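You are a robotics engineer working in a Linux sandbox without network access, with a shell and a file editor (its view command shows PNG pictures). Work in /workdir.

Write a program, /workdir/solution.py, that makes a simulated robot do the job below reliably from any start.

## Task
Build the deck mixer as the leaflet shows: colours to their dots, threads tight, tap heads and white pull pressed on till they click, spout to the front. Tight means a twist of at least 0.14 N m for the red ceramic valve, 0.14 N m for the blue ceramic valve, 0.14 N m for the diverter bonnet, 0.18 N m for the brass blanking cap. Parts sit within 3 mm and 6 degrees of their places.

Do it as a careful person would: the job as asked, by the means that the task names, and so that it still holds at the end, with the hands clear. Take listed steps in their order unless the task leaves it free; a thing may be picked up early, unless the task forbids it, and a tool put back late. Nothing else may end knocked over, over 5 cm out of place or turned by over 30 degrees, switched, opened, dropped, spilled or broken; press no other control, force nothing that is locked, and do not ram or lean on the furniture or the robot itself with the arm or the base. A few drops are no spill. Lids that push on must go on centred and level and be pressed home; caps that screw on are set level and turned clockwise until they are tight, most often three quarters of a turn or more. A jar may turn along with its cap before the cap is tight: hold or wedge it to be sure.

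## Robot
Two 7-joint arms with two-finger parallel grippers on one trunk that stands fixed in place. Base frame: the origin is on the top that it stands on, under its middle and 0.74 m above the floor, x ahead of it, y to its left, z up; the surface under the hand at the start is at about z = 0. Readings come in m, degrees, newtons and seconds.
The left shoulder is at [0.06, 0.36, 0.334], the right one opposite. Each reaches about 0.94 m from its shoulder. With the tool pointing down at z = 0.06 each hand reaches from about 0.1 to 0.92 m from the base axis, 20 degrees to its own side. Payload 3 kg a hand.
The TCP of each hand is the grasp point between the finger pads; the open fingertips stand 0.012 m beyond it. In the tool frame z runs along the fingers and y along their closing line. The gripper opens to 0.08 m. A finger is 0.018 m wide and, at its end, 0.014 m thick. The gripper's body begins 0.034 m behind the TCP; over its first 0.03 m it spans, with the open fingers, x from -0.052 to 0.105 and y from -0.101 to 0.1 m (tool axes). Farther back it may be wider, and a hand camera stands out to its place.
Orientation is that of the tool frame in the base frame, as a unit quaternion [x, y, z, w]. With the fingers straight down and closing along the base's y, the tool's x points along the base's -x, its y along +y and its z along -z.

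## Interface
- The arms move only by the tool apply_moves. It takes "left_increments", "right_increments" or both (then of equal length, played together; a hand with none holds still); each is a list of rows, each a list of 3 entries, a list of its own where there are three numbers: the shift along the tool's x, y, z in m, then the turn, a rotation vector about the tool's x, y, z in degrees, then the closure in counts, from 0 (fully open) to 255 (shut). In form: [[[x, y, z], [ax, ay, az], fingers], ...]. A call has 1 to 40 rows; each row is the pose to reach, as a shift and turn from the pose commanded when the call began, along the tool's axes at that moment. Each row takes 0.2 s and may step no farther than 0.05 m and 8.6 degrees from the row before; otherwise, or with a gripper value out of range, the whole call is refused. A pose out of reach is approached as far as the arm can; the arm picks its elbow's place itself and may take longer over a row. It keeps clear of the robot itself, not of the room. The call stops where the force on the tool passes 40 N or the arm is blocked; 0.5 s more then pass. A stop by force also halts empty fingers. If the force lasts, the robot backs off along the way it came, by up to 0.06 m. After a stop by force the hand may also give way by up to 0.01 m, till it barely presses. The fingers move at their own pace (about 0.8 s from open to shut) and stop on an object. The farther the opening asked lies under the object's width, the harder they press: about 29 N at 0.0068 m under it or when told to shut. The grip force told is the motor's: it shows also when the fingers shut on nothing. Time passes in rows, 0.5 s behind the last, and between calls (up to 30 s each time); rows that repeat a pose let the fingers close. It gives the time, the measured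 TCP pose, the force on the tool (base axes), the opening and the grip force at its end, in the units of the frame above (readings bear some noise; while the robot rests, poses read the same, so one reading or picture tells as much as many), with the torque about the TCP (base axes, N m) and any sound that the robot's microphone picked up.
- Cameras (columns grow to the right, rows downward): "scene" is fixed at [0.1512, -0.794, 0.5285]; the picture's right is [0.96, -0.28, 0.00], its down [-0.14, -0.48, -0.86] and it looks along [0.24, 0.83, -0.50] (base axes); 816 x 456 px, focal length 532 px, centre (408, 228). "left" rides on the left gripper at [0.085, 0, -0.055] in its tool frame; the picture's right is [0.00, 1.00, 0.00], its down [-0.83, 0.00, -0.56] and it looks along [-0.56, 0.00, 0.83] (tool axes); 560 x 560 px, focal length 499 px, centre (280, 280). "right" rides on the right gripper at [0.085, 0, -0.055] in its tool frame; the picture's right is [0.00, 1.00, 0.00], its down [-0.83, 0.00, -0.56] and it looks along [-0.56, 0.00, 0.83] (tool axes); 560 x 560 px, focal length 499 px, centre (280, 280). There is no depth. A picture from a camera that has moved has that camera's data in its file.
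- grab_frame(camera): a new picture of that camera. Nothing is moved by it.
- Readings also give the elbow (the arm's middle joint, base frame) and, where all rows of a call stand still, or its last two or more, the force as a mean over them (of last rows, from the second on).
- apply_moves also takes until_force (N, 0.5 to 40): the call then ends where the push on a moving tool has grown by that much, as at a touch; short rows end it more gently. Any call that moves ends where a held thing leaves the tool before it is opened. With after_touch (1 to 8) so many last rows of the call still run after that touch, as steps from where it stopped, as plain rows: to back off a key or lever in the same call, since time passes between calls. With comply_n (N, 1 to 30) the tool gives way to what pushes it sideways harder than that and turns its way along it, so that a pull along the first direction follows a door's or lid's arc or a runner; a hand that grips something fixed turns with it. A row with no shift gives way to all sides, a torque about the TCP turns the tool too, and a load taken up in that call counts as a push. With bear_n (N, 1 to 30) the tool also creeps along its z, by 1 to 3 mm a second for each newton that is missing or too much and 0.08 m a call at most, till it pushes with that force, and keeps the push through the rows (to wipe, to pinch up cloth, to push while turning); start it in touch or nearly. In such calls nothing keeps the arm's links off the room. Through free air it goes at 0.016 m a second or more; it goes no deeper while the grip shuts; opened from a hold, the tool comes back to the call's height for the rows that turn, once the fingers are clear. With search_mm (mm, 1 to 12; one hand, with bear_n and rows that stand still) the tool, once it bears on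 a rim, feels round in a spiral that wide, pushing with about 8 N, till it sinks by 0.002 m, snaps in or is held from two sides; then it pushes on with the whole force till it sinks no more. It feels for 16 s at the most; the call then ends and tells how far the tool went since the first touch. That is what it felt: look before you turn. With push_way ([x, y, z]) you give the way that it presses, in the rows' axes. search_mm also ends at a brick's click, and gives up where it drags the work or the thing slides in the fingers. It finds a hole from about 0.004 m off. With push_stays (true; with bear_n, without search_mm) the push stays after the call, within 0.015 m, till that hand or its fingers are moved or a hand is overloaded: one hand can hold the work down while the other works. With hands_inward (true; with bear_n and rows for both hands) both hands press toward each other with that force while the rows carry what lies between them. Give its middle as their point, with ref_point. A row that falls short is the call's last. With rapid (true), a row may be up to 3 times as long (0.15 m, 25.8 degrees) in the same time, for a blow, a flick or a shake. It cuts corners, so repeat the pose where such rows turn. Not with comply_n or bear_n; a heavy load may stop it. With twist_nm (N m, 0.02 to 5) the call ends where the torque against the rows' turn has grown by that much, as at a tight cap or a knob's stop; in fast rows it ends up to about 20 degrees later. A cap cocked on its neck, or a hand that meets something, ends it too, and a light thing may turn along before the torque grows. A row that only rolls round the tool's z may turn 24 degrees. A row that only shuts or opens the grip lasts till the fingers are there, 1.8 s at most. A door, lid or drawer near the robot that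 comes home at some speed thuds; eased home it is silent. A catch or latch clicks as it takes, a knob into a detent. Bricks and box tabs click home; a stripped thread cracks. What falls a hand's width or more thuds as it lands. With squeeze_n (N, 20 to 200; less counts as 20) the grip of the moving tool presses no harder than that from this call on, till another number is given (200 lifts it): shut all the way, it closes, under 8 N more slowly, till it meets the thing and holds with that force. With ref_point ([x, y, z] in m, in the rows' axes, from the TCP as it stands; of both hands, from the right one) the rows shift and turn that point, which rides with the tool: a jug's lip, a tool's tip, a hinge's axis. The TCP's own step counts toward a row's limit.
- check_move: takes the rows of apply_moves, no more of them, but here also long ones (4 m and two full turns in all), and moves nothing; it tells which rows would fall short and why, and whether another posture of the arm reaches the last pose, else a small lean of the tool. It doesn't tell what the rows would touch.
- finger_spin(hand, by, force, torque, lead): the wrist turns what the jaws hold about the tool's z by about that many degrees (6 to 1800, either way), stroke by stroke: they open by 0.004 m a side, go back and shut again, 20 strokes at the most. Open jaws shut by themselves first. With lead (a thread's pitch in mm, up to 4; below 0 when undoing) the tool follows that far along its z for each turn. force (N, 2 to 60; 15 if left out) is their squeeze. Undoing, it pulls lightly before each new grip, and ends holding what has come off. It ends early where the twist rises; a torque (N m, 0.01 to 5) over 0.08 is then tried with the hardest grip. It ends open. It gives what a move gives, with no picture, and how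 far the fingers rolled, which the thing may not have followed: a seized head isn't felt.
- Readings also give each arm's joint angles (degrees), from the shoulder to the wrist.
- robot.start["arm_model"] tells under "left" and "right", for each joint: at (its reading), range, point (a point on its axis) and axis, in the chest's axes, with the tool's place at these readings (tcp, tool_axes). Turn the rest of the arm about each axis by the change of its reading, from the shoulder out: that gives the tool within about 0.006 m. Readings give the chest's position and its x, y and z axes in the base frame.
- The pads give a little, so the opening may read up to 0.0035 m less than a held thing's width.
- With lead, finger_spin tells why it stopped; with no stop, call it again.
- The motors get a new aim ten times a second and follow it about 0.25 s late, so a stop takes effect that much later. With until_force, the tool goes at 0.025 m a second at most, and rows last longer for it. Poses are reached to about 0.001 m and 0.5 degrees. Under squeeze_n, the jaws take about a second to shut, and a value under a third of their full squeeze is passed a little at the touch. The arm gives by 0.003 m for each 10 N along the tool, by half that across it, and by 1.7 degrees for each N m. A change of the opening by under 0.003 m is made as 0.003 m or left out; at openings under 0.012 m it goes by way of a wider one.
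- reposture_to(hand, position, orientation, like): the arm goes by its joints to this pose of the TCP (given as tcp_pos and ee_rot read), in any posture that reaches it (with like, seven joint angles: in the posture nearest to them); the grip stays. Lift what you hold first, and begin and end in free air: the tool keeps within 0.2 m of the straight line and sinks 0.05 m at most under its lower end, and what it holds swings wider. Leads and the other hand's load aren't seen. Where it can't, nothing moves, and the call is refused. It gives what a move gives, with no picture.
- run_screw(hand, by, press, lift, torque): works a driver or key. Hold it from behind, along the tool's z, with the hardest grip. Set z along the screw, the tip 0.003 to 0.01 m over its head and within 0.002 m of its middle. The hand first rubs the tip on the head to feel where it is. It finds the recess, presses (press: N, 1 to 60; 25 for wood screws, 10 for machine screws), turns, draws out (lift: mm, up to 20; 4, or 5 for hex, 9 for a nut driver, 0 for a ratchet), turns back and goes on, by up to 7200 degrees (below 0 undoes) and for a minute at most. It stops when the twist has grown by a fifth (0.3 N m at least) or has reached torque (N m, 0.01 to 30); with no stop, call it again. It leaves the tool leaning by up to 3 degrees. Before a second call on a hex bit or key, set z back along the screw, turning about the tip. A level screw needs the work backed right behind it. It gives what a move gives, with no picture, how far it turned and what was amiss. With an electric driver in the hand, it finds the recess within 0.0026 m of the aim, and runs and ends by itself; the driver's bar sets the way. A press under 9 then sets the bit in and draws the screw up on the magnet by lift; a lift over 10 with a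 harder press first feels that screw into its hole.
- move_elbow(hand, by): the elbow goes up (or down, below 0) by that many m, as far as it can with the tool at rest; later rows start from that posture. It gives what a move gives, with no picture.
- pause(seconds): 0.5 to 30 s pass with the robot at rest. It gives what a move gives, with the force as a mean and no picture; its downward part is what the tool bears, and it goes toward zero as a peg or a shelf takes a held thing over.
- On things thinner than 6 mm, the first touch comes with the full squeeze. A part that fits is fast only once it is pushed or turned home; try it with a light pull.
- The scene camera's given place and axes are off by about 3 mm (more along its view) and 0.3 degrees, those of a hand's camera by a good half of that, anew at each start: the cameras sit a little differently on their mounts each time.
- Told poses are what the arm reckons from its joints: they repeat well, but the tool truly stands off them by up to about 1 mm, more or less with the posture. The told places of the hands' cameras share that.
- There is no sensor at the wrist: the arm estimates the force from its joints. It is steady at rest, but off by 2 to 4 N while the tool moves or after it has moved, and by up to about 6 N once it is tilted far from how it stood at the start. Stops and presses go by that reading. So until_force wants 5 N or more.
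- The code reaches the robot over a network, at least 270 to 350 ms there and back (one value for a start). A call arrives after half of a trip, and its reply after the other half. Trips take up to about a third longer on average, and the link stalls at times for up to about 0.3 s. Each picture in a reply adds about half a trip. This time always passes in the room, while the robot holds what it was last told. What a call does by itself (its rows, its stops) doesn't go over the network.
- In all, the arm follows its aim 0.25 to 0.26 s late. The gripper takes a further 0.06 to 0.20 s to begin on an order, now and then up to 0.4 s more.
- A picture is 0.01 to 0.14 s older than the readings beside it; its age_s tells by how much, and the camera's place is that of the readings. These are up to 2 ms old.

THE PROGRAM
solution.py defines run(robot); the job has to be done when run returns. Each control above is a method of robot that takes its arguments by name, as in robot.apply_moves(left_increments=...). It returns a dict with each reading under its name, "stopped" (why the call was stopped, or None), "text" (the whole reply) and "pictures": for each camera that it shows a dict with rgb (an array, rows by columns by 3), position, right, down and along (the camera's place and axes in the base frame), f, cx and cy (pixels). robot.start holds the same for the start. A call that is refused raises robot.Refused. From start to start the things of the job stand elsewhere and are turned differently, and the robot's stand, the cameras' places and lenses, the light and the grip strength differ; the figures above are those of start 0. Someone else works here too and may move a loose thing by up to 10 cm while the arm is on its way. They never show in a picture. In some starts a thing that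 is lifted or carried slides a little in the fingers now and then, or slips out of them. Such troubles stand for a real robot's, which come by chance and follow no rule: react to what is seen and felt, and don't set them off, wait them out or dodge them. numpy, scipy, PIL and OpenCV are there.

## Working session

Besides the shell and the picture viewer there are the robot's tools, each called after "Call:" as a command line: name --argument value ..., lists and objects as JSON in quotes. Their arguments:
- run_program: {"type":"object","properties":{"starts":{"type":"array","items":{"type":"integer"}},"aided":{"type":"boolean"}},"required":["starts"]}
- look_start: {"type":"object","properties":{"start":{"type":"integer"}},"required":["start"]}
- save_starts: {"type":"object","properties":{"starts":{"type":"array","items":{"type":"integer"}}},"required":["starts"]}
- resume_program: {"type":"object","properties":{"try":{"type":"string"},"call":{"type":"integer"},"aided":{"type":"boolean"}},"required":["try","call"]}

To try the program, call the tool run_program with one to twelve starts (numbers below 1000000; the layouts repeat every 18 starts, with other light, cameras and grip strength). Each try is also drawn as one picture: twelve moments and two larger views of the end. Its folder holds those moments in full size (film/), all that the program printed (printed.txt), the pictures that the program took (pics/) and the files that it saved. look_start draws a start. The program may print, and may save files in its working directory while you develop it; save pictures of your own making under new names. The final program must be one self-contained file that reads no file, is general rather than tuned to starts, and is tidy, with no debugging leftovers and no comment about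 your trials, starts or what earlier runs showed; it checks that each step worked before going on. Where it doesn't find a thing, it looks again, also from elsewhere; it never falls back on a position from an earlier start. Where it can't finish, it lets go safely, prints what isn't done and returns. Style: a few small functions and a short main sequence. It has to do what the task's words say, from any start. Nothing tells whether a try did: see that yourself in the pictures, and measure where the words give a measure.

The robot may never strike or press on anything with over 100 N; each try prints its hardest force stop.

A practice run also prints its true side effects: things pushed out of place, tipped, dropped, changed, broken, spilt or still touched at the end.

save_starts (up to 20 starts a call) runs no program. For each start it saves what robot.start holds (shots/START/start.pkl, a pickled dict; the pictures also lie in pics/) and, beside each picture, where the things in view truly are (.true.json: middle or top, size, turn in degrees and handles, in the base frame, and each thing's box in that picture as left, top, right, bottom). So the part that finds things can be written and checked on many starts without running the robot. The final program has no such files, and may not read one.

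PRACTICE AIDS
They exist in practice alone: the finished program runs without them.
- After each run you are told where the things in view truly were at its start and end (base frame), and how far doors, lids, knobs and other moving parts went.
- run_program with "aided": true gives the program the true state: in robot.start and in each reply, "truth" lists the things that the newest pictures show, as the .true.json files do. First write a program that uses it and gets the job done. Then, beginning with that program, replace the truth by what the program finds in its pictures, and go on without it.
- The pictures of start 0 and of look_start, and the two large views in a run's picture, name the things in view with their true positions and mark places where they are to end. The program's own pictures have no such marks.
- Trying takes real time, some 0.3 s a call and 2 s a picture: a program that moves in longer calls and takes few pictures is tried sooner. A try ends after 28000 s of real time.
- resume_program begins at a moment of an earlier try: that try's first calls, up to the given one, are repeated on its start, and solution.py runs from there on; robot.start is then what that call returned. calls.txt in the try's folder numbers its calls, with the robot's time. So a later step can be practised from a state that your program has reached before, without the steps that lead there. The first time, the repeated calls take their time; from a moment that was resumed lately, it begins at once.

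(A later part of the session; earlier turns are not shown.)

```bash
cd /workdir && cat src/c_arm.py
```

```text
# ------------------------------------------------------------------ the arms

CAMERA_PLACE = np.array([0.085, 0.0, -0.055])
CAMERA_ALONG = np.array([-0.562, 0.0, 0.827])
FINGERTIP = 0.0115
# Boxes in the tool frame: centre and half size in mm, and their turn about the tool's y.
HAND_BOXES = [((0, 0, -52), (22, 103, 18), 0), ((0, 0, -90), (31, 105, 22), 0), ((0, 0, -135), (45, 98, 23), 0),
              ((-38, 0, -63), (16, 22, 19), 0), ((92, 0, -66), (14, 16, 14), -34), ((55, 0, -82), (30, 8, 8), -20)]
EASY_POSTURE = np.array([15.0, 10.0, 0.0, 130.0, 0.0, 45.0, 0.0])
OVERHEAD = np.array([0.0, -25.0, 0.0, 140.0, 0.0, 65.0])
PARKED = np.array([0.0, -30.0, 0.0, 65.0, 0.0, 60.0, 0.0])
UNFLIPPED = [-360, -360, -360, -360, -132, -6, -360], [360, 360, 360, 360, 132, 360, 360]  # the wrist never folds over
MAST = np.linspace([[0.029, 0, 0]], [[-0.11, 0, 0.55]], 24, axis=1)  # the post between the arms
ROOMY = 0.034  # with less clearance than this the links are moved along straight, checked lines only
JOINT_WEIGHT = np.array([1.0, 1.0, 0.8, 0.8, 0.5, 0.5, 0.3])


def hand_boxes(opening, load=()):
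    side = opening / 2 / MM
    fingers = [((0, s * (side + y), z), half, 0) for s in (-1, 1)
               for y, z, half in ((7, 2.3, (9, 7, 9.2)), (14, -11, (10, 6, 4.5)), (18, -25, (10.5, 9, 9.5)))]
    boxes = HAND_BOXES + fingers + list(load)
    return [(np.array(c) * MM, np.array(h) * MM, turn([0, 1, 0], a)) for c, h, a in boxes]


def hand_clearance(p, R, boxes, points):
    """Least distance, up to 0.03 m, between the points and the hand at each of the poses p, R."""
    p, R = np.reshape(p, (-1, 3)), np.reshape(R, (-1, 3, 3))
    gap = np.full(len(p), 0.03)
    for i in range(len(p)):
        local = (points - p[i]) @ R[i]
        local = local[(np.abs(local[:, :2]).max(1) < 0.16) & (np.abs(local[:, 2]) < 0.19)]
        for centre, half, axes in boxes if len(local) else ():
            out = np.abs((local - centre) @ axes) - half
            out = out[(out[:, 0] < 0.03) & (out[:, 1] < 0.03) & (out[:, 2] < 0.03)]
            if len(out):
                gap[i] = min(gap[i], (np.linalg.norm(np.maximum(out, 0), axis=1) + np.minimum(out.max(1), 0)).min())
    return gap


def hand_floor(p, R, boxes):
    """The lowest corner of every box of the hand, as (poses, boxes, 3)."""
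    p, R = np.reshape(p, (-1, 1, 3)), np.reshape(R, (-1, 3, 3))
    corners = []
    for centre, half, axes in boxes:
        A = R @ axes
        corners.append(R @ centre - np.einsum('nij,nj->ni', A, half * np.where(A[:, 2] < 0, -1, 1)))
    return p + np.stack(corners, 1)


class Chain:
    """Kinematics of one arm, and spheres that cover it."""

    def __init__(self, model, chest):
        self.at = np.array(model['at'])
        self.low, self.high = np.clip(np.array(model['range']).T, *UNFLIPPED)
        self.point, self.axis = np.array(model['point']) + chest, unit(np.array(model['axis']))
        self.tcp, self.axes = np.array(model['tcp']) + chest, np.array(model['tool_axes']).T
        self.cross = np.array([np.cross(np.eye(3), a) for a in self.axis])
        shoulder, upper, elbow, wrist = self.point[[0, 2, 3, 4]]
        fore = self.axis[4] * np.sign(self.axis[4] @ (wrist - elbow))
        side = self.axis[5] * self.axis[0, 2]
        balls = [(0, shoulder + k * self.axis[1], 0.064) for k in (-0.065, 0, 0.065)]
        balls += [(0, shoulder - k * UP, r) for k, r in ((0.08, 0.066), (0.15, 0.064), (0.22, 0.083), (0.3, 0.093))]
        balls += [(1, shoulder + k * (upper - shoulder), 0.062) for k in (0.3, 0.55, 0.8)]
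        balls += [(2, elbow + k * self.axis[3], 0.062) for k in (-0.05, 0.05)]
        balls += [(3, wrist - k * fore, 0.061) for k in (0.31, 0.23)]
        balls += [(4, wrist - k * fore + s * side, r) for k, s, r in
                  ((0.17, 0.05, 0.052), (0.11, 0.08, 0.038), (0.06, 0.085, 0.042), (0, 0.07, 0.06), (0, 0, 0.058))]
        balls += [(6, self.tcp - k * self.axes[:, 2], 0.05) for k in (0.235, 0.18)]
        self.links = len(balls)
        balls += [(6, self.tcp + self.axes @ (0, y, z), 0.042) for y in (-0.07, 0, 0.07) for z in (-0.065, -0.12)]
        balls += [(6, self.tcp + self.axes @ c, r) for c, r in
                  (((0.092, 0, -0.066), 0.025), ((-0.04, 0, -0.062), 0.028), ((0, 0.03, -0.01), 0.03),
                   ((0, -0.03, -0.01), 0.03))]
        self.link, self.centre, self.radius = (np.array(column) for column in zip(*balls))

    def frames(self, q):
        q = np.radians(np.atleast_2d(q) - self.at)[:, :, None, None]
        R, t, Rs, ts = np.eye(3)[None], 0.0, [], []
        for i, K in enumerate(self.cross):
            Q = np.eye(3) + np.sin(q[:, i]) * K + (1 - np.cos(q[:, i])) * (K @ K)
            t = t + (R @ (self.point[i] - Q @ self.point[i])[..., None])[..., 0]
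            R = R @ Q
            Rs.append(R)
            ts.append(t)
        return np.stack(Rs, 1), np.stack(ts, 1)

    def pose(self, q):
        R, t = self.frames(q)
        return R[:, 6] @ self.tcp + t[:, 6], R[:, 6] @ self.axes

    def spheres(self, q):
        R, t = self.frames(q)
        return np.einsum('nkij,kj->nki', R[:, self.link], self.centre) + t[:, self.link]

    def solve(self, p, goal, q, rounds=30, margin=5):
        """Joint angles for a pose from each of the seeds q, and which of them reach it."""
        q = np.array(np.atleast_2d(q), float)
        for _ in range(rounds):
            R, t = self.frames(q)
            tcp = R[:, 6] @ self.tcp + t[:, 6]
            twist = Rotation.from_matrix(goal @ np.swapaxes(R[:, 6] @ self.axes, 1, 2)).as_rotvec()
            error = np.c_[p - tcp, 0.3 * twist]
            if np.abs(error).max() < 1e-4:
                break
            axes = np.einsum('nkij,kj->nki', R, self.axis)
            J = np.concatenate([np.cross(axes, tcp[:, None] - np.einsum('nkij,kj->nki', R, self.point) - t),
                                0.3 * axes], 2)
            for _ in range(2):
                step = np.degrees(J @ np.linalg.solve(np.swapaxes(J, 1, 2) @ J + 2e-4 * np.eye(6), error[..., None]))
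                step = step[..., 0]
                J = J * ~(((q <= self.low + margin) & (step < 0)) | ((q >= self.high - margin) & (step > 0)))[..., None]
            step *= np.minimum(1, 30 / (np.abs(step).max(1, keepdims=True) + 1e-9))
            q = np.clip(q + step, self.low + margin, self.high - margin)
        return q, np.linalg.norm(error, axis=1) < 0.001

    def strain(self, q):
        """How awkward the postures are: near the joints' ends, or far from an easy posture."""
        room = np.minimum(q - self.low, self.high - q)
        return (np.maximum(0, 22 - room) ** 2).sum(-1) / 6 + np.abs(q - EASY_POSTURE) @ [0, 0.1, 0.3, 0, 0.3, 0, 0.05]


class Arm:
    """One arm: its readings, planned travel by the joints, and straight moves of the tool."""

    def __init__(self, robot, hand, readings, bench):
        self.robot, self.hand, self.readings, self.bench = robot, hand, readings, bench
        self.chain = Chain(readings['arm_model'][hand], np.array(readings['chest position']))
        self.random = np.random.default_rng(0)
        self.grip, self.way_out, self.seeds, self.heard = 0, [], [], ''
        self.failures = []  # poses that it has failed to get to
        self.held = None  # the part in the fingers, in the tool's frame
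        self.camera_shift, self.mat_tone = np.zeros(3), None

    def read(self, name):
        return np.array(self.readings[self.hand + '_' + name], float)

    @property
    def p(self):
        return self.read('tcp_pos')

    @property
    def R(self):
        return Rotation.from_quat(self.read('ee_rot')).as_matrix()

    @property
    def q(self):
        return self.read('joint angles')

    @property
    def opening(self):
        return float(self.read('width'))

    @property
    def other(self):
        return next(arm for arm in self.bench.arms if arm is not self)

    @property
    def load(self):
        """The box round the held part, in the tool's frame."""
        if not self.held:
            return ()
        points = self.held.points / MM
        return [((points.max(0) + points.min(0)) / 2, np.ptp(points, axis=0) / 2 * 0.9, 0)]

    def call(self, control, **arguments):
        try:
            reply = getattr(self.robot, control)(**arguments)
        except self.robot.Refused as refusal:
            raise Refusal(f'{control} was refused: {refusal}')
        self.readings.update(reply)
        self.heard += ''.join(line for line in reply['text'].splitlines() if line.startswith('heard'))
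        if 'left the tool' in (reply.get('stopped') or ''):
            self.held = None
            raise Trouble('it slipped out of the fingers')
        return reply

    def rows(self, rows, **options):
        """Plays rows of (shift, turn) in the tool's axes. Tells whether they ended at a touch or twist that was asked for."""
        for start in range(0, len(rows), 40):
            done = rows[start - 1] if start else (np.zeros(3), np.zeros(3))
            back = Rotation.from_rotvec(done[1], degrees=True).inv()
            part = [[back.apply(np.array(shift) - done[0]).tolist(),
                     (back * Rotation.from_rotvec(spin, degrees=True)).as_rotvec(degrees=True).tolist(), self.grip]
                    for shift, spin in rows[start:start + 40]]
            stop = self.call('apply_moves', **{self.hand + '_increments': part}, **options)['stopped']
            if stop and ('asked' in stop or 'bear_n' in options or 'until_force' in options and 'force' in stop):
                return True
            if stop:
                raise Trouble(stop)
        return False

    def line(self, p, R=None, speed=0.15, spin=35.0):
        shift = self.R.T @ (p - self.p)
        twist = np.zeros(3) if R is None else Rotation.from_matrix(self.R.T @ R).as_rotvec(degrees=True)
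        n = int(np.ceil(max(np.linalg.norm(shift) / speed, np.linalg.norm(twist) / spin, 0.2) * 5 - 1e-6))
        return [(shift * k / n, twist * k / n) for k in range(1, n + 1)]

    def move(self, p, R=None, speed=0.15, spin=35.0, settle=0, **options):
        rows = self.line(p, R, speed, spin)
        return self.rows(rows + rows[-1:] * settle, **options)

    def roll(self, degrees, rate, **options):
        return self.rows([(np.zeros(3), UP * a) for a in np.linspace(0, degrees, int(abs(degrees) / rate) + 2)[1:]], **options)

    def stay(self, count, **options):
        return self.rows([(np.zeros(3), np.zeros(3))] * count, **options)

    def set_opening(self, opening):
        self.grip = int(round(255 * np.clip(1 - opening / 0.08, 0, 1)))

    def shut(self, squeeze):
        self.grip = 255
        self.stay(3, squeeze_n=squeeze)

    def reaches(self, poses):
        rows = [[shift.tolist(), twist.tolist(), self.grip] for shift, twist in (self.line(*pose)[-1] for pose in poses)]
        return 'fall short' not in self.robot.check_move(**{self.hand + '_increments': rows})['text']

    def link_clearance(self, q, other):
        """Least gap of the links to the room and the table, and of the whole arm to itself and the other arm."""
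        chain, n = self.chain, self.chain.links
        balls = chain.spheres(q)
        moving, near, far = (chain.link >= 2) & (np.arange(len(chain.link)) < n), chain.link <= 1, chain.link >= 4
        gaps = [self.bench.tree.query(balls[:, moving], distance_upper_bound=0.15)[0] - chain.radius[moving],
                balls[:, moving, 2] - chain.radius[moving] - 0.01,
                (self.bench.limits - np.abs(balls[..., :2])).min(2) - chain.radius + 0.01]
        for ours, centres, radii in ((far, balls[:, near], chain.radius[near]),
                                     (slice(n, None), balls[:, chain.link == 3], chain.radius[chain.link == 3]),
                                     (chain.link >= 1, self.other.chain.spheres(other), chain.radius),
                                     (chain.link >= 2, MAST, 0.008)):
            apart = np.linalg.norm(balls[:, ours, None] - centres[:, None], axis=-1)
            gaps.append((apart - chain.radius[ours, None] - radii - 0.006).reshape(len(balls), -1))
        return np.concatenate(gaps, 1).min(1)

    def can_shift(self, shift):
        """Whether the tool can go straight by this shift, clear of everything."""
        q, boxes = self.q, hand_boxes(self.opening, self.load)
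        for p in self.p + np.linspace(0.25, 1, 4)[:, None] * shift:
            q, good = self.chain.solve(p, self.R, q)
            gaps = [self.link_clearance(q, self.other.q), hand_clearance(p, self.R, boxes, self.bench.points),
                    hand_floor(p, self.R, boxes)[0, :, 2] - MAT_TOP]
            if not good[0] or np.concatenate(gaps).min() < 0.005:
                return False
        return True

    def postures(self, poses, count=24):
        """Clear postures that run through the poses in turn, as (cost, angles at the last pose), best first."""
        chain = self.chain
        q = EASY_POSTURE + self.random.uniform(-1, 1, (count, 7)) * [90, 60, 110, 35, 150, 50, 130]
        q[:2 + len(self.seeds)] = [self.q, EASY_POSTURE] + self.seeds
        cost, least = np.zeros(count), np.full(count, 1.0)
        for i, (p, R) in enumerate(poses):
            last, (q, good) = q, chain.solve(p, R, q)
            least = np.minimum(least, self.link_clearance(q, PARKED))
            if i == 0 and good.any():
                self.seeds = [q[good][least[good].argmax()]] + self.seeds[:5]
            good &= (least > 0) & ((i == 0) | (np.abs(q - last)[:, :6].max(1) < 40))
            q, cost, least = q[good], (cost + chain.strain(q) / len(poses))[good], least[good]
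            if not good.any():
                return []
        cost += np.abs(q - self.q) @ JOINT_WEIGHT / 16 + np.interp(least, [0, 0.016, ROOMY, 0.054], [500, 150, 25, 0])
        return sorted(zip(cost, q), key=first)

    def path_to(self, goal, barred):
        """A short chain of postures to the goal, joined by clear straight joint moves that avoid the barred ones; or None."""
        chain, boxes, other = self.chain, hand_boxes(self.opening, self.load), self.other.q

        def clearance(q):
            p, R = chain.pose(q)
            lowest = hand_floor(p, R, boxes)[..., 2].min(1)
            tall = self.bench.points[self.bench.points[:, 2] > lowest.min() - 0.03]
            return np.min([self.link_clearance(q, other) - 0.005, lowest - 0.006, hand_clearance(p, R, boxes, tall)], 0)

        def clear(a, b):
            q = np.linspace(a, b, int(np.abs(b - a).max() / 2.5) + 2)
            away = np.abs(q[:, None] - ends).max(2)
            if any(((np.abs(q - bad).max(1) < 8) & (away.min(1) > 8)).any() for bad in barred):
                return False
            return (clearance(q) >= np.minimum((allowed + away * 0.0004).min(1), 0.02)).all()

        def route_through(nodes):
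            nodes = np.r_[ends, nodes[clearance(nodes) > 0.0199]]
            cost, known = np.linalg.norm((nodes[:, None] - nodes) * JOINT_WEIGHT, axis=2) + 15, set()
            for _ in range(500):
                before, route = dijkstra(cost, indices=1, return_predecessors=True)[1], [0]
                while route[-1] > 1 or len(route) == 1:
                    route.append(before[route[-1]])
                if route[-1] != 1:
                    break
                for i, j in zip(route, route[1:]):
                    if (i, j) not in known and not clear(nodes[i], nodes[j]):
                        cost[i, j] = cost[j, i] = 0
                        break
                    known.add((i, j))
                else:
                    return nodes[route]

        ends = np.array([self.q, goal])
        allowed = np.minimum(clearance(ends), 0.02) - 0.002
        p, R = chain.pose(ends)
        lifted = np.concatenate([chain.solve(p + UP * rise, R, ends)[0] for rise in (0.04, 0.08, 0.14, 0.2)])
        turned = np.c_[np.tile(OVERHEAD, (6, 1)), np.repeat(ends[:, 6], 3)]
        turned[:, 0] = np.tile([ends[0, 0], ends[:, 0].mean(), ends[1, 0]], 2)
        spread = self.random.normal(size=(200, 7)) * self.random.uniform(0.2, 1.3, (200, 1)) * [25, 20, 25, 18, 25, 22, 25]
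        between = ends[0] + self.random.uniform(0, 1, (200, 1)) * (ends[1] - ends[0]) + spread - [0, 10, 0, 5, 0, 0, 0]
        for nodes in (np.r_[lifted, turned], np.r_[lifted, turned, np.clip(between, chain.low + 6, chain.high - 6)]):
            path = route_through(nodes)
            if path is not None:
                return path

    def travel(self, goal):
        """Goes by the joints to the goal posture, in hops short enough to keep to the planned way. False if there is none."""
        barred = []
        while self.way_out:
            self.move(*self.way_out.pop(0), speed=0.1)
        for _ in range(8):
            if np.abs(goal - self.q).max() < 3:
                return True
            path = self.path_to(goal, barred)
            if path is None:
                continue
            longest = 55 / (1 + len(barred) / 4)
            for q in [q for a, b in zip(path, path[1:])
                      for q in np.linspace(a, b, int(np.abs(b - a)[:6].max() / longest) + 2)[1:]]:
                p, R = self.chain.pose(q)
                try:
                    reply = self.call('reposture_to', hand=self.hand, position=p[0].tolist(), like=q.tolist(),
                                      orientation=Rotation.from_matrix(R[0]).as_quat().tolist())
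                except Refusal:
                    barred += [q, (q + self.q) / 2]
                    break
                if reply['stopped']:
                    raise Trouble(reply['stopped'])
            else:
                return True
        return False

    def go(self, goal):
        """Parks the other arm and travels."""
        return self.other.travel(PARKED) and self.travel(goal)
```

```bash
cd /workdir && cat src/d_view.py
```

```text
# ------------------------------------------------------------------ pictures

CAUTION = 0.012  # how dearly an edge fit pays for straying from what was expected
TONE_AXES = np.float32([[1 / 3, 1, 0], [1 / 3, -1, 1], [1 / 3, 0, -1]])  # brightness, red over green, green over blue
# How each material looks beside the mat, as a mixture of (per cent, mean tone, spread of tone), in hundredths.
#LOOKS
SUREST = [1.5 if name == 'mirror' else 4 for name in MATERIALS]  # what mirrors the ground looks much like a shadow
ANYTHING = 0.25  # the likelihood of a tone that belongs to nothing known
BARE, MAT = len(MATERIALS), len(MATERIALS) + 1


def likelihood(tones, material):
    total = ANYTHING
    for share, *rest in np.float32(LOOKS[material]).reshape(-1, 7) / 100:
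        mean, spread = np.reshape(rest, (2, 3))
        total = total + share / spread.prod() / 15.75 * np.exp(((tones - mean) ** 2) @ (-0.5 / spread ** 2))
    return total


class View:
    """A picture of a hand's camera. Its colours are kept as logarithms, so that light and cast merely shift them."""

    def __init__(self, picture, arm):
        self.arm, self.p, self.R, self.opening = arm, arm.p, arm.R, arm.opening
        self.held = [arm.held.carried_by(arm.p, arm.R)] if arm.held else []
        self.place = np.array(picture['position'])
        self.axes = unit(np.array([picture['right'], picture['down'], picture['along']]))
        self.f, self.centre = picture['f'], np.array([picture['cx'], picture['cy']]) - 0.5
        self.rgb, self.size = picture['rgb'], np.array(picture['rgb'].shape[1::-1])

    @property
    def tone(self):
        return cv2.log(cv2.GaussianBlur(np.float32(self.rgb), (0, 0), 0.8) + 30)

    @property
    def eye(self):
        return self.place + self.R @ self.arm.camera_shift

    @cached_property
    def clear(self):
        """The pixels that the fingers leave free."""
        mask = np.pad(np.ones(self.size[::-1] - 2, np.uint8), 1)
        for centre, half, axes in hand_boxes(self.opening)[len(HAND_BOXES):]:
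            corners = self.project(self.p + (centre + (half + 0.0015) * lattice(*[(-1, 1)] * 3)) @ self.R.T)
            cv2.fillConvexPoly(mask, cv2.convexHull(np.int32(corners)), 0)
        return mask

    @cached_property
    def evidence(self):
        """For each pixel, in thirtieths: the log odds of each material against the ground, of bare ground, of the mat."""
        tones = self.tone @ TONE_AXES - self.arm.mat_tone
        mat, wood, *others = (likelihood(tones, material) for material in ['mat', 'wood'] + MATERIALS)
        ground = np.log(mat + wood - ANYTHING)
        layers = [np.clip(np.log(other) - ground, -3, surest) for other, surest in zip(others, SUREST)]
        layers += [np.minimum(0, ground - 1) * 1.7, np.tanh(np.log(mat / wood))]
        return np.dstack([np.int8(np.round(30 * layer) * self.clear) for layer in layers])

    def odds(self, points, materials):
        return self.evidence[(*self.cells(points), materials)] / np.float32(30)

    def covered(self, points):
        """The pixels within the points' outline."""
        mask, points = np.zeros_like(self.clear), points[(points - self.eye) @ self.axes[2] > 0.03]
        if len(points):
            cv2.fillConvexPoly(mask, cv2.convexHull(np.int32(self.project(points))), 1)
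        return mask > 0

    def disregard(self, pixels, keep=('brass', 'red', 'green')):
        """Takes the evidence, but for that of some materials, out of pixels that show no bare ground behind the parts."""
        self.evidence[pixels] *= [name in keep for name in MATERIALS + ['bare', 'mat']]

    def project(self, points):
        local = (points - self.eye) @ self.axes.T
        return self.centre + self.f * local[..., :2] / np.maximum(local[..., 2:], 0.01)

    def cells(self, points):
        """Row and column of the points' pixels; outside the picture, those of its blank border."""
        pixels = np.clip(self.project(points) + 0.5, 0, self.size - 1).astype(int)
        return pixels[..., 1], pixels[..., 0]

    def sees(self, points, things=()):
        """Which points are in the picture, and hidden neither by the things nor by the fingers and what they hold."""
        pixels = self.project(points)
        seen = ((pixels > 3) & (pixels < self.size - 4)).all(1)
        start, toward = (points - self.p) @ self.R, (self.eye - points) @ self.R
        for centre, half, axes in hand_boxes(self.opening)[len(HAND_BOXES):]:
            low, high = np.sort([(centre + side * (half + 0.0008) - start) / toward for side in (-1, 1)], 0)
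            seen &= (low.max(1) > high.min(1)) | (high.min(1) < 0)
        for thing in [*things, *self.held]:
            seen[seen] = ~thing.hides(points[seen], self.eye)
        return seen


def sprite(view, skin, p, R):
    """What the view would show of a painted shape: its nearest point in each cell of a grid, and bare ground round it.

    Returns these points in the shape's frame, their materials, and the area in mm2 that each stands for.
    """
    origin, axes = view.axes @ (p - view.eye), view.axes @ R
    local = origin + skin[:, :3] @ axes.T
    flat, depth = local[:, :2] / np.maximum(local[:, 2:], 0.01), local[:, 2].mean()
    low, high = flat.min(0), flat.max(0)
    cell = np.sqrt((high - low).prod() * 14 / len(skin))
    cells = np.int32((flat - low) / cell) + 2
    nearest, order = np.full(cells.max(0)[::-1] + 3, -1), np.argsort(-local[:, 2])
    nearest[cells[order, 1], cells[order, 0]] = order
    shown = nearest[nearest >= 0]
    solid = cv2.fillConvexPoly(np.zeros(nearest.shape, np.uint8), cv2.convexHull(cells[shown]), 1)
    rim = low + (np.argwhere(cv2.dilate(solid, np.ones((3, 3))) > solid)[:, ::-1] - 1.5) * cell
    points = np.r_[skin[shown, :3], (np.c_[rim, np.ones(len(rim))] * depth - origin) @ axes]
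    return points, np.r_[shown_as(skin[shown], (view.eye - p) @ R, R[2]), np.full(len(rim), BARE)], (cell * depth / MM) ** 2


def match(views, skin, p, R):
    """How well the pictures show the shape at each of the poses p, R, which all lie near the first."""
    score = 0
    for view in views:
        points, materials, area = sprite(view, skin, p[0], R[0])
        score = score + view.odds(p[:, None] + points @ np.swapaxes(R, 1, 2), materials).sum(1) * area / len(views)
    return score


TRIALS = np.random.default_rng(0).normal(size=(120, 6)) * np.linspace(0, 1.3, 120)[:, None]
TRIALS[::2, 3:5] = 0


def search(views, skin, pivot, p, R, spread, settle=lambda p, R: (p, R, 0)):
    """Feels for the best match, shifting the shape and turning it about its pivot by about spread (mm and degrees).

    settle lets the poses come to rest, and tells what share of its score each loses. Returns the score and the pose.
    """
    for scale in (1, 0.7, 0.5, 0.35, 0.25, 0.15):
        steps = np.r_[TRIALS, -TRIALS[1:]] * spread * scale
        Rs = Rotation.from_rotvec(steps[:, 3:], degrees=True).as_matrix() @ R
        ps, Rs, loss = settle(p + R @ pivot + steps[:, :3] * MM - Rs @ pivot, Rs)
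        scores = match(views, skin, ps, Rs)
        best = np.argmax(scores - loss * abs(scores[0]))
        p, R = ps[best], Rs[best]
    return scores[best], p, R


def edge_profiles(view, points, tangents, pivot, axes, span):
    """How fast the edge points move across their edges with each motion, and the picture's edges along those ways."""
    pixels = view.project(points)
    along = unit(view.project(points + 1e-4 * tangents) - pixels)
    across = along[:, ::-1] * [1, -1]
    motions = [a * MM for a in axes.T] + [np.cross(a, points - pivot) * np.radians(1) for a in axes.T]
    rates = np.array([((view.project(points + 0.01 * m) - pixels) * across).sum(1) * 100 for m in motions])
    strips = pixels[:, None] + np.arange(-span, span + 0.1, 0.5)[:, None] * across[:, None]
    tone = view.tone
    tones = sum(cv2.remap(tone, np.float32(strips + k * along[:, None]), None, cv2.INTER_LINEAR, borderMode=cv2.BORDER_REPLICATE)
                for k in (-1.5, 0, 1.5)) / 3
    contrast = np.linalg.norm(tones[:, 3:] - tones[:, :-3], axis=2)
    return rates.T, (contrast >= cv2.dilate(contrast, np.ones((1, 5)))) * contrast ** 2 / (contrast ** 2 + 0.05 ** 2)


def snap(sights, axes, spread):
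    """Moves an edge model onto the pictures' edges. Each sight is a view with edge points and their directions.

    The model may shift along the axes and turn about them, by about spread (mm and degrees).
    Returns the motion as a shift and a rotation, and the share of the edges that were met.
    """
    sights = [sight for sight in sights if len(sight[1]) > 20]
    if not sights:
        return np.zeros(3), np.eye(3), 0.0
    pivot = np.concatenate([points for _, points, _ in sights]).mean(0)
    span = int(max((2.5 * max(spread[:3]) + 1) * MM * view.f / np.linalg.norm(pivot - view.eye) for view, _, _ in sights)) + 6
    rates, peaks = (np.concatenate(v) for v in zip(*(edge_profiles(*sight, pivot, axes, span) for sight in sights)))
    rates = (rates * spread).T
    trials = np.random.default_rng(0).normal(size=(80, 6)) * np.linspace(0, 1.6, 80)[:, None]
    rows, pairs = np.tile(np.float32(np.arange(len(peaks))), (80, 1)), (rates[:, None] * rates).reshape(36, -1)
    for width in np.geomspace(max(span / 7, 1.2), 0.9, 5):
        gaps = (np.arange(peaks.shape[1])[:, None] - np.arange(peaks.shape[1])) / 2
        kernel = np.exp(-0.5 * (gaps / width) ** 2)
        table = np.float32(np.dstack([peaks @ kernel, peaks @ (kernel * gaps)]))
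        for _ in range(4):
            columns = np.float32(2 * (trials @ rates + span) - 1.5)
            met, pull = cv2.remap(table, columns, rows, cv2.INTER_LINEAR).transpose(2, 0, 1) / len(peaks)
            stiffness = 2 * CAUTION * width ** 2 / (1 + trials ** 2)
            normal = (met @ pairs.T).reshape(-1, 6, 6) + stiffness[:, None] * np.eye(6)
            trials += 1.3 * np.linalg.solve(normal, (pull @ rates.T - stiffness * trials)[..., None])[..., 0]
    best = np.argmax(met.sum(1) - CAUTION * np.log1p(trials ** 2).sum(1))
    shift, spin = (trials[best] * spread).reshape(2, 3) @ axes.T
    spin = Rotation.from_rotvec(spin, degrees=True).as_matrix()
    return pivot + shift * MM - spin @ pivot, spin, met[best].sum()


# The outline of a finger pad's face as the hand's camera sees it: the tool's x and z in mm.
PAD = np.array([(6.7, 11.2), (2.9, 11.9), (2.4, 9.7), (-2.8, 12.1), (-7.5, 10.3), (-8.5, 5.5), (-4.8, 0.8), (-8.4, 0.7),
                (-8.2, -5.8)])


def along_lines(corners, step):
    """Points along a chain of straight lines, short of its corners, and the lines' directions."""
    shares = [np.linspace(0.12, 0.88, int(np.linalg.norm(b - a) / step) + 1)[:, None] for a, b in zip(corners, corners[1:])]
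    return (np.concatenate([a + k * (b - a) for a, b, k in zip(corners, corners[1:], shares)]),
            np.concatenate([unit(b - a) + 0 * k for a, b, k in zip(corners, corners[1:], shares)]))


def camera_error(view):
    """How far the camera sits from where it is thought to, in the tool's axes; the open fingers show it."""
    face = np.insert(PAD, 1, 0, axis=1)
    points, tangents = along_lines(np.r_[[face[0] + [0, 9, 0]], face, [face[-1] + [0, 8, 0]]] * MM, 0.0007)
    points, tangents = (np.r_[v, v * [1, -1, 1]] @ view.R.T for v in (points + [0, view.opening / 2, 0], tangents))
    shift = np.zeros(3)
    for spread in (2.5, 1.5, 0.5):
        shift += snap([(view, view.p + points + shift, tangents)], view.R, [spread] * 3 + [0] * 3)[0]
    return -shift @ view.R


def sight(view, points, tangents, things=()):
    seen = view.sees(points, things)
    return view, points[seen], tangents[seen]


def fit_edges(views, parts, axes, spread, others=()):
    """The motion that takes the parts, as one, onto their edges in the pictures, and the share of edges that it meets."""
    p, R = np.zeros(3), np.eye(3)
    for scale in (1, 0.6):
        moved = [part.carried_by(p, R) for part in parts]
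        sights = [sight(view, *map(np.concatenate, zip(*(part.edges(view.eye) for part in moved))), moved + list(others))
                  for view in views]
        shift, spin, met = snap(sights, axes, np.array(spread) * scale)
        p, R = shift + spin @ p, spin @ R
    return p, R, met


def mat_tone(views):
    """The tone of the green mat in one camera's pictures."""
    tones = np.concatenate([view.tone[::4, ::4].reshape(-1, 3) for view in views]) @ TONE_AXES
    return np.median(tones[(tones[:, 1] < -0.15) & (tones[:, 2] > 0)], 0)
```

```bash
cd /workdir && cat src/e_find.py; cat dev/build.sh; cat dev/lastonly.py
```

```text
# ------------------------------------------------------------------ finding things

PITCH = 0.002
PLAN = np.stack(np.meshgrid(np.arange(-0.03, 0.66, PITCH), np.arange(-0.82, 0.82, PITCH), 0, indexing='ij'), -1)[:, :, 0]
ROBOT_FEET = [np.r_[ring(0.08, 0, 40), ring(0.07, 0.2, 16), lattice(np.arange(-0.16, 0.02, 0.01), [-0.102, 0.102], [0, 0.015])]
              + (0.06, y, 0) for y in (-0.36, 0.36)] + [np.r_[ring(0.056, 0, 30), ring(0.056, 0.13, 16)]]
PLANAR = np.array([1, 1, 0, 0, 0, 0.2])


def overhead(views, channel, height):
    """A plan of the bench: the evidence at this height, as a mean over the views that see each place."""
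    points = PLAN + UP * height
    count = sum(view.clear[view.cells(points)] for view in views)
    return sum(view.odds(points, channel) for view in views) / np.maximum(count, 1)


def disc(diameter):
    return cv2.getStructuringElement(cv2.MORPH_ELLIPSE, (int(diameter / PITCH) | 1,) * 2)


def largest_patch(mask):
    labels, stats = cv2.connectedComponentsWithStats(cv2.morphologyEx(np.uint8(mask), cv2.MORPH_OPEN, disc(0.01)))[1:3]
    if len(stats) < 2:
        raise Trouble('the mat or the mixer body is not in view')
    return PLAN[labels == 1 + stats[1:, cv2.CC_STAT_AREA].argmax()]


def best_views(views, point, count=4):
    """The views that have the point in plain sight, the most central first."""
    around = point + ring(0.012, 0, 4)
    return sorted((view for view in views if view.clear[view.cells(around)].all()),
                  key=lambda view: angle(point - view.eye, view.axes[2]))[:count]


def fit_outline(views, outlines, p, R):
    """The pose on the bench at which these straight edges lie on the pictures' edges."""
    points, tangents = map(np.concatenate, zip(*(along_lines(corners, 0.003) for corners in outlines)))
    for spread in (8, 3):
        shift, spin, _ = snap([sight(view, p + points @ R.T, tangents @ R.T) for view in views], np.eye(3), spread * PLANAR)
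        p, R = shift + spin @ p, spin @ R
    return p, R


def find_mat(views):
    box = cv2.boxPoints(cv2.minAreaRect(np.float32(largest_patch(overhead(views, MAT, MAT_TOP) > 0)[:, :2])))
    short, long = sorted((box[1] - box[0], box[2] - box[1]), key=np.linalg.norm)
    if np.abs([np.linalg.norm(short), np.linalg.norm(long)] - 2 * MAT_HALF).max() > 0.03:
        raise Trouble('the mat is not wholly in view')
    corners = np.array([(1, 1, 1), (1, -1, 1), (-1, -1, 1), (-1, 1, 1), (1, 1, 1)]) * [*MAT_HALF, MAT_TOP]
    return fit_outline(views, [corners], np.r_[box.mean(0), 0], turn(UP, heading(short * np.sign(short[0]))))


def body_by_colours(views, bench, p, R):
    """A score, and the pose near this one at which the body and its fitted parts match the pictures' colours best."""
    skin = np.concatenate([part.skin for part in FEATURES + bench.fitted] + [painted(DECK_TOP - UP * MM, 'chrome')])
    return search(views, skin, DECK_MIDDLE, p, R, np.array([8, 8, 0, 0, 0, 3]))


def body_by_edges(views, bench, p, R, spreads, others=()):
    """The share of the body's edges that the pictures show, and the pose near this one at which they do."""
    for spread in spreads:
        parts, hiding = ([part.carried_by(p, R) for part in group] for group in (FEATURES + bench.fitted, others))
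        shift, spin, met = fit_edges(views, parts, np.eye(3), spread, hiding)
        p, R = shift + spin @ p, spin @ R
    return met, p, R


def find_body(views, bench):
    blob = largest_patch((overhead(views, MAT, DECK * MM) < 0.3) & (bench.mat_depth(PLAN) > 0.02))
    yaw, views = heading(np.linalg.svd(blob - blob.mean(0), full_matrices=False)[2][0]), best_views(views, blob.mean(0), 6)
    _, p, R = max((body_by_colours(views, bench, blob.mean(0) - R @ DECK_MIDDLE, R)
                   for R in (turn(UP, yaw - 90), turn(UP, yaw + 90))), key=first)
    met, p, R = body_by_edges(views, bench, p, R, [2 * PLANAR])
    if met < 0.3:
        raise Trouble('the mixer body is not in view')
    return p, R


def find_leaflet(views, bench):
    """The leaflet's lower edge; it leans somewhere behind the mat."""
    skin, (centre, R) = painted(LEAFLET, 'paper'), bench.mat
    places = centre + lattice(np.arange(0.14, 0.3, 0.02), np.arange(-0.3, 0.31, 0.03), [0]) @ R.T
    places = places[np.argsort(np.linalg.norm(places - places.mean(0), axis=1))]
    p = places[match(views, skin, places, np.tile(R, (len(places), 1, 1))).argmax()]
    edge_and_frame = [np.array([(1, -side), (foot, -side), (foot, side), (1, side)]) @ SHEET for foot, side in ((0, 1), (0.04, 0.95))]
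    return fit_outline(views, edge_and_frame, *search(views, skin, np.zeros(3), p, R, 15 * PLANAR)[1:])


def disregard_fixtures(views, bench):
    leaflet = bench.leaflet[0] + np.r_[LEAFLET[::7], LEAFLET[::7] * [1.45, 1, 0]] * [1, 1.02, 1] @ bench.leaflet[1].T
    deck = np.r_[DECK_TOP[::3], DECK_TOP[::3] * [1, 1, 0.2]]
    body = [bench.body[0] + piece @ bench.body[1].T for piece in (deck[deck[:, 0] < 0.033], deck[deck[:, 0] > 0.03])]
    for view in views:
        view.disregard(~view.covered(bench.mat[0] + TABLE))
        for points in [leaflet] + body + ROBOT_FEET:
            view.disregard(view.covered(points))
        for part in bench.assembly:
            view.disregard(view.covered(part.points), keep=())


def small_things(views):
    """Places where something no wider than a part stands out from the ground."""
    filled = np.max([-overhead(views, BARE, height) for height in (0.008, 0.018, 0.028, 0.04)], 0)
    filled = cv2.GaussianBlur(filled, (0, 0), 2)
    small = cv2.GaussianBlur(cv2.morphologyEx(filled, cv2.MORPH_TOPHAT, disc(0.07)), (0, 0), 2)
    peaks = (small >= cv2.dilate(small, disc(0.036))) & (small > 0.65)
    return PLAN[peaks][np.argsort(-small[peaks])][:45]


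def dropped(bench, kind, p, R):
    """The poses, lowered till they touch the ground, and a loss that favours those that lie low."""
    points = p[:, None] + kind.hull @ np.swapaxes(R, 1, 2)
    p = p + UP * (bench.ground(points) - points[..., 2]).max(1, keepdims=True)
    return p, R, 15 * (p[:, 2] + R[:, 2, 2] * kind.height / 2)


def stood(bench, kind, p, R):
    """The poses of a part that stands on one of its ends; over the mat's edge it tips toward the table."""
    middle, way_up = p + R[:, :, 2] * kind.height / 2, np.sign(R[0, 2, 2])
    base = kind.corners[kind.corners[:, 1] == (0 if way_up > 0 else kind.height), 0].max()
    depth = bench.mat_depth(middle)
    inward = unit(np.stack([bench.mat_depth(middle + step) - depth for step in np.eye(3) * MM], 1))
    tilt = np.arcsin(np.minimum(MAT_TOP / (base + np.abs(depth)), 0.6))
    tilt *= (depth < 0) & (depth + tilt * kind.height / 2 > -base)
    R = Rotation.from_rotvec(np.cross(inward, UP) * tilt[:, None]).as_matrix() @ np.diag([1, way_up, way_up])
    return dropped(bench, kind, middle - R[:, :, 2] * kind.height / 2, R)[0], R, 0


def resting_skin(kind, axes):
    return SPOUT.in_holder if kind is SPOUT and axes[2, 2] > 0.7 else kind.skin


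def settled(views, bench, part):
    """A score, and the part where it rests and matches the pictures' colours best."""
    kind, tilt = part.kind, 10 * part.lies
    rest = dropped if part.lies or kind is SPOUT else stood
    score, *pose = search(views, resting_skin(kind, part.axes), UP * kind.height / 2, part.foot, part.axes,
                          np.array([3, 3, 0, tilt, tilt, 12]), lambda p, R: rest(bench, kind, p, R))
    return score, Part(kind, *pose)


def attitudes(kind):
    """The ways in which a part may rest, in groups: standing, upside down, and lying in any direction."""
    round_about = [turn(UP, yaw) for yaw in range(0, 360, 15 if kind is SPOUT else 30)]
    if kind is SPOUT:
        return [[R @ tip for R in round_about] for tip in (SPOUT.LEAN, turn([1, 0, 0], 90), turn([1, 0, 0], -90))]
    inverted = [[turn([1, 0, 0], 180)]] * (kind not in (SEAL, CHECK))
    return [[np.eye(3)]] + inverted + [[R @ turn([0, 1, 0], 90) for R in half] for half in (round_about[:6], round_about[6:])]


def guesses(views, bench, place, kind):
    """How a part of this kind may rest at about this place: (score, part) for each group of attitudes, the best first."""
    shifts = lattice(*[[0, -1, 1, -2, 2, -3, 3]] * 2, [0]) * max(0.004, 0.3 * kind.radius)

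    def guess(R):
        p, Rs = place + shifts - R[:, 2] * kind.height / 2, np.tile(R, (len(shifts), 1, 1))
        p[:, 2] = dropped(bench, kind, p[:1], Rs[:1])[0][0, 2]
        scores = match(views[:3], resting_skin(kind, R), p, Rs)
        return scores.max(), Part(kind, p[scores.argmax()], R)

    return sorted((max(map(guess, group), key=first) for group in attitudes(kind)), key=first, reverse=True)


def sharpened(views, bench, part):
    """The share of the part's edges that the pictures show, and the part where they show it."""
    flat = min(part.tilt, 180 - part.tilt) < 1 and abs(bench.mat_depth(part.middle) + 0.002) > part.kind.radius + 0.003
    parts = [part] + [Part(HOLDER, part.foot, np.eye(3))] * (part.kind is SPOUT and not part.lies)
    spread = (2.5, 2.5, 0, 0, 0, 0) if flat or part.kind is SPOUT else (2, 2, 0.8, 6, 6, 6)
    *motion, met = fit_edges(views, parts, np.eye(3), spread)
    return met, part.carried_by(*motion)


def swivelled(views, spout):
    """The spout, turned about its foot to where the pictures show its arch."""
    arch = SPOUT.skin[SPOUT.skin[:, 0] < -0.02]
    return Part(SPOUT, *search(views, arch, np.zeros(3), spout.foot, spout.axes, np.array([0, 0, 0, 0, 0, 5]))[1:])


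def recognised(views, bench, guessed):
    """The guess that the pictures bear out best: a score for its colours and edges, the share of edges met, and the part."""
    fits = []
    for score, part in (settled(views, bench, part) for score, part in guessed if score > 0.4 * guessed[0][0] > 0):
        met, part = sharpened(views, bench, part)
        fits.append((score * met ** 2, met, part))
    return max(fits, key=first, default=(0, 0, None))


def seen_closely(views, bench, part):
    """The part as close pictures show it, where it was expected or near there; None if they do not."""
    disregard_fixtures(views, bench)
    fits = [sharpened(views, bench, part)]
    if part.kind is not SPOUT:
        _, met, other = recognised(views, bench, guesses(views, bench, part.middle * [1, 1, 0], part.kind))
        fits.append((met - 0.06, other))
    met, best = max(fits, key=first)
    if met > 0.33:
        return swivelled(views, best) if part.kind is SPOUT else best


def find_parts(views, bench, wanted):
    """The wanted kinds' parts, as far as they are seen; the best matches claim their kinds and places first."""
    disregard_fixtures(views, bench)
    fixed = cKDTree(np.r_[bench.body[0] + DECK_TOP @ bench.body[1].T, bench.leaflet[0] + LEAFLET @ bench.leaflet[1].T][:, :2])
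    queue, parts = [], []
    for place in small_things(views):
        seeing = best_views(views, place + UP * 0.015)
        for kind in dict.fromkeys(wanted) if seeing else ():
            guessed = guesses(seeing, bench, place, kind)
            queue.append((0.7 * guessed[0][0], guessed[0][1], (seeing, bench, guessed)))  # the most that it may come to
    while queue:
        queue.sort(key=first)
        score, part, unchecked = queue.pop()
        apart = fixed.query(part.middle[:2])[0] > 0.005 and all(
            np.linalg.norm((part.middle - other.middle)[:2]) > 0.8 * (part.kind.radius + other.kind.radius) for other in parts)
        if score < 60 or not apart or sum(other.kind is part.kind for other in parts) == wanted.count(part.kind):
            continue
        if unchecked:
            score, met, part = recognised(*unchecked)
            queue += [(score, part, None)] * bool(met > 0.36)
        else:
            parts.append(part)
    return parts


def relocate_body(views, bench, others=()):
    """Corrects the body's place by close pictures, which takes up the error of the arm's present posture too."""
    p, R, narrow, wide = bench.body[0] * [1, 1, 0], bench.body[1], (2, 2, 0.7, 0, 0, 0.5), (5, 5, 0, 0, 0, 4)
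    fits = [body_by_edges(views, bench, p, R, spreads, others) for spreads in ([narrow], [wide, narrow])]
    if max(map(first, fits)) < 0.55:
        fits.append(body_by_edges(views, bench, *body_by_colours(views, bench, p, R)[1:], [wide, narrow], others))
    met, p, R = max(fits, key=first)
    if met > 0.42:
        bench.body = p, R
    return met > 0.42


def in_fingers(view, expected):
    """Where the picture shows the held part in the tool's frame; it may have slid or swung. None if it is not there."""
    view.held, fits = [], []
    for held in expected:
        for slide, swing in lattice((0, 0.004), (0, 1)):
            part = held.carried_by(view.p - UP * slide, view.R)
            *motion, met = fit_edges([view], [part], view.R, (1.5, 0.7, 3, swing, 3 * swing, 2 * swing))
            fits.append((met - 0.04 * swing, part.carried_by(*motion)))
    met, part = max(fits, key=first)
    return part.seen_from(view.p, view.R) if met > 0.3 else None


def colour_share(views, part, others):
    """How much of the part's visible skin has the right colour in the pictures."""
    skin, hits = part.skin[::5], []
    for view in views:
        seen = skin[view.sees(skin[:, :3], others + [part])]
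        hits += list(view.odds(seen[:, :3], shown_as(seen, view.eye, UP)) > 0.5)
    return np.sum(hits) / max(len(hits), 20)


def on_site(views, bench, step):
    """The step's part as the pictures show it on its site, in the body's frame; None if they do not."""
    axes, fits = SPOUT.LEAN if step.kind is SPOUT else np.eye(3), []
    if not relocate_body(views, bench, [Part(step.kind, np.r_[step.site, step.rest] * MM, axes)]):
        return None
    for height in {step.seat, *(step.rest + rise for rise in (0, 5, 10, 16))}:
        part = Part(step.kind, np.r_[step.site, height] * MM, axes).carried_by(*bench.body)
        *motion, met = fit_edges(views, [part], np.eye(3), (0.6, 0.6, 2, 1.5, 1.5, 0), bench.assembly)
        part = part.carried_by(*motion)
        if part.foot[2] > (step.seat - 3) * MM:
            fits.append((met + colour_share(views, part, bench.assembly), met, part))
    least = 0.58 if step.kind is SPOUT else 0  # its bare boss looks much like its collar
    fits = [(met, part) for sureness, met, part in fits if sureness > 1.25 and met > least]
    if fits:
        part = max(fits, key=first)[1]
        return (swivelled(views, part) if step.kind is SPOUT else part).seen_from(*bench.body)
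# usage: build.sh [dev]   -> solution.py (with dev logging when an argument is given)
cd /workdir && python3 - "$@" <<'PY'
import sys
text = ''.join(open('src/' + f + '.py').read() for f in 'a_geom b_parts c_arm d_view e_find f_plan g_work'.split())
text = text.replace('#LOOKS\n', open('dev/looks.txt').read())
for extra in sys.argv[1:]:
    text += '\n' + open('dev/' + extra + '.py').read()
open('solution.py', 'w').write(text)
PY
python3 -c "import solution" && wc -l solution.py
# practice only: from a resumed moment just before the last step, let the spout fall near its holder and recover it, several times
MODEL = pickle.load(open('/workdir/runs/036_start181/log.pkl', 'rb'))['model']
RND = np.random.default_rng(int(time.time() * 1000) % 100000)
def _run(robot):
    bench, readings = Bench(), dict(robot.start)
    import glob
    for f in sorted(glob.glob('/workdir/runs/036_*/log.pkl')):
        D = pickle.load(open(f, 'rb'))
        if f.split('/')[-2][4:] in __import__('os').getcwd(): readings['arm_model'] = D['model']; say('model from', f)
    readings.setdefault('arm_model', MODEL)
    bench.arms = [Arm(robot, hand, readings, bench) for hand in ('left', 'right')]
    bench.fitted = [Part(s.kind, np.r_[s.site, s.seat] * MM, np.eye(3)) for s in STEPS[:13]]
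    for arm in bench.arms:
        if arm.p[2] < 0.25: arm.way_out = [(arm.p * [1, 1, 0] + UP * 0.25, arm.R)]
    STATE['step'] = STEPS[13]
    survey(bench)
    for cycle in range(3):
        costs = fitting_costs(bench, STEPS[13])
        arm = None
        while not arm: arm = take(bench, bench.loose[0], costs)
        shift = np.r_[RND.uniform(-0.06, 0.02), RND.uniform(-0.02, 0.1), RND.uniform(0, 0.03)]
        if cycle:
            back_off(arm)
            must(reach(bench, [Option(RND.uniform(0, 30), arm, bench.holder + UP * 0.096 + shift, tool(y), 0.03, HOVER) for y in range(-180, 180, 30)]), 'drop')
        elif arm.can_shift(shift): arm.move(arm.p + shift, arm.R)
        say('STRESS drop', cycle, arm.p)
        arm.held = None; arm.set_opening(arm.opening + 0.02); arm.stay(5)
        del bench.fitted[13:]
        try:
            free_hands(bench); take_stock(bench, STEPS[13])
        except Trouble as t: print('stock', t)
        ok = carry_out(bench, 13, STEPS[13]); print('cycle', cycle, 'recovered' if ok else 'FAILED', STATE['clock'])
        if not ok: break
        last = bench.fitted.pop(); bench.loose = [Part(SPOUT, last.foot, SPOUT.LEAN).carried_by(*bench.body)]; bench.update()
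    else: bench.loose = []; bench.fitted.append(last); bench.update()
    stand_back(bench)
```

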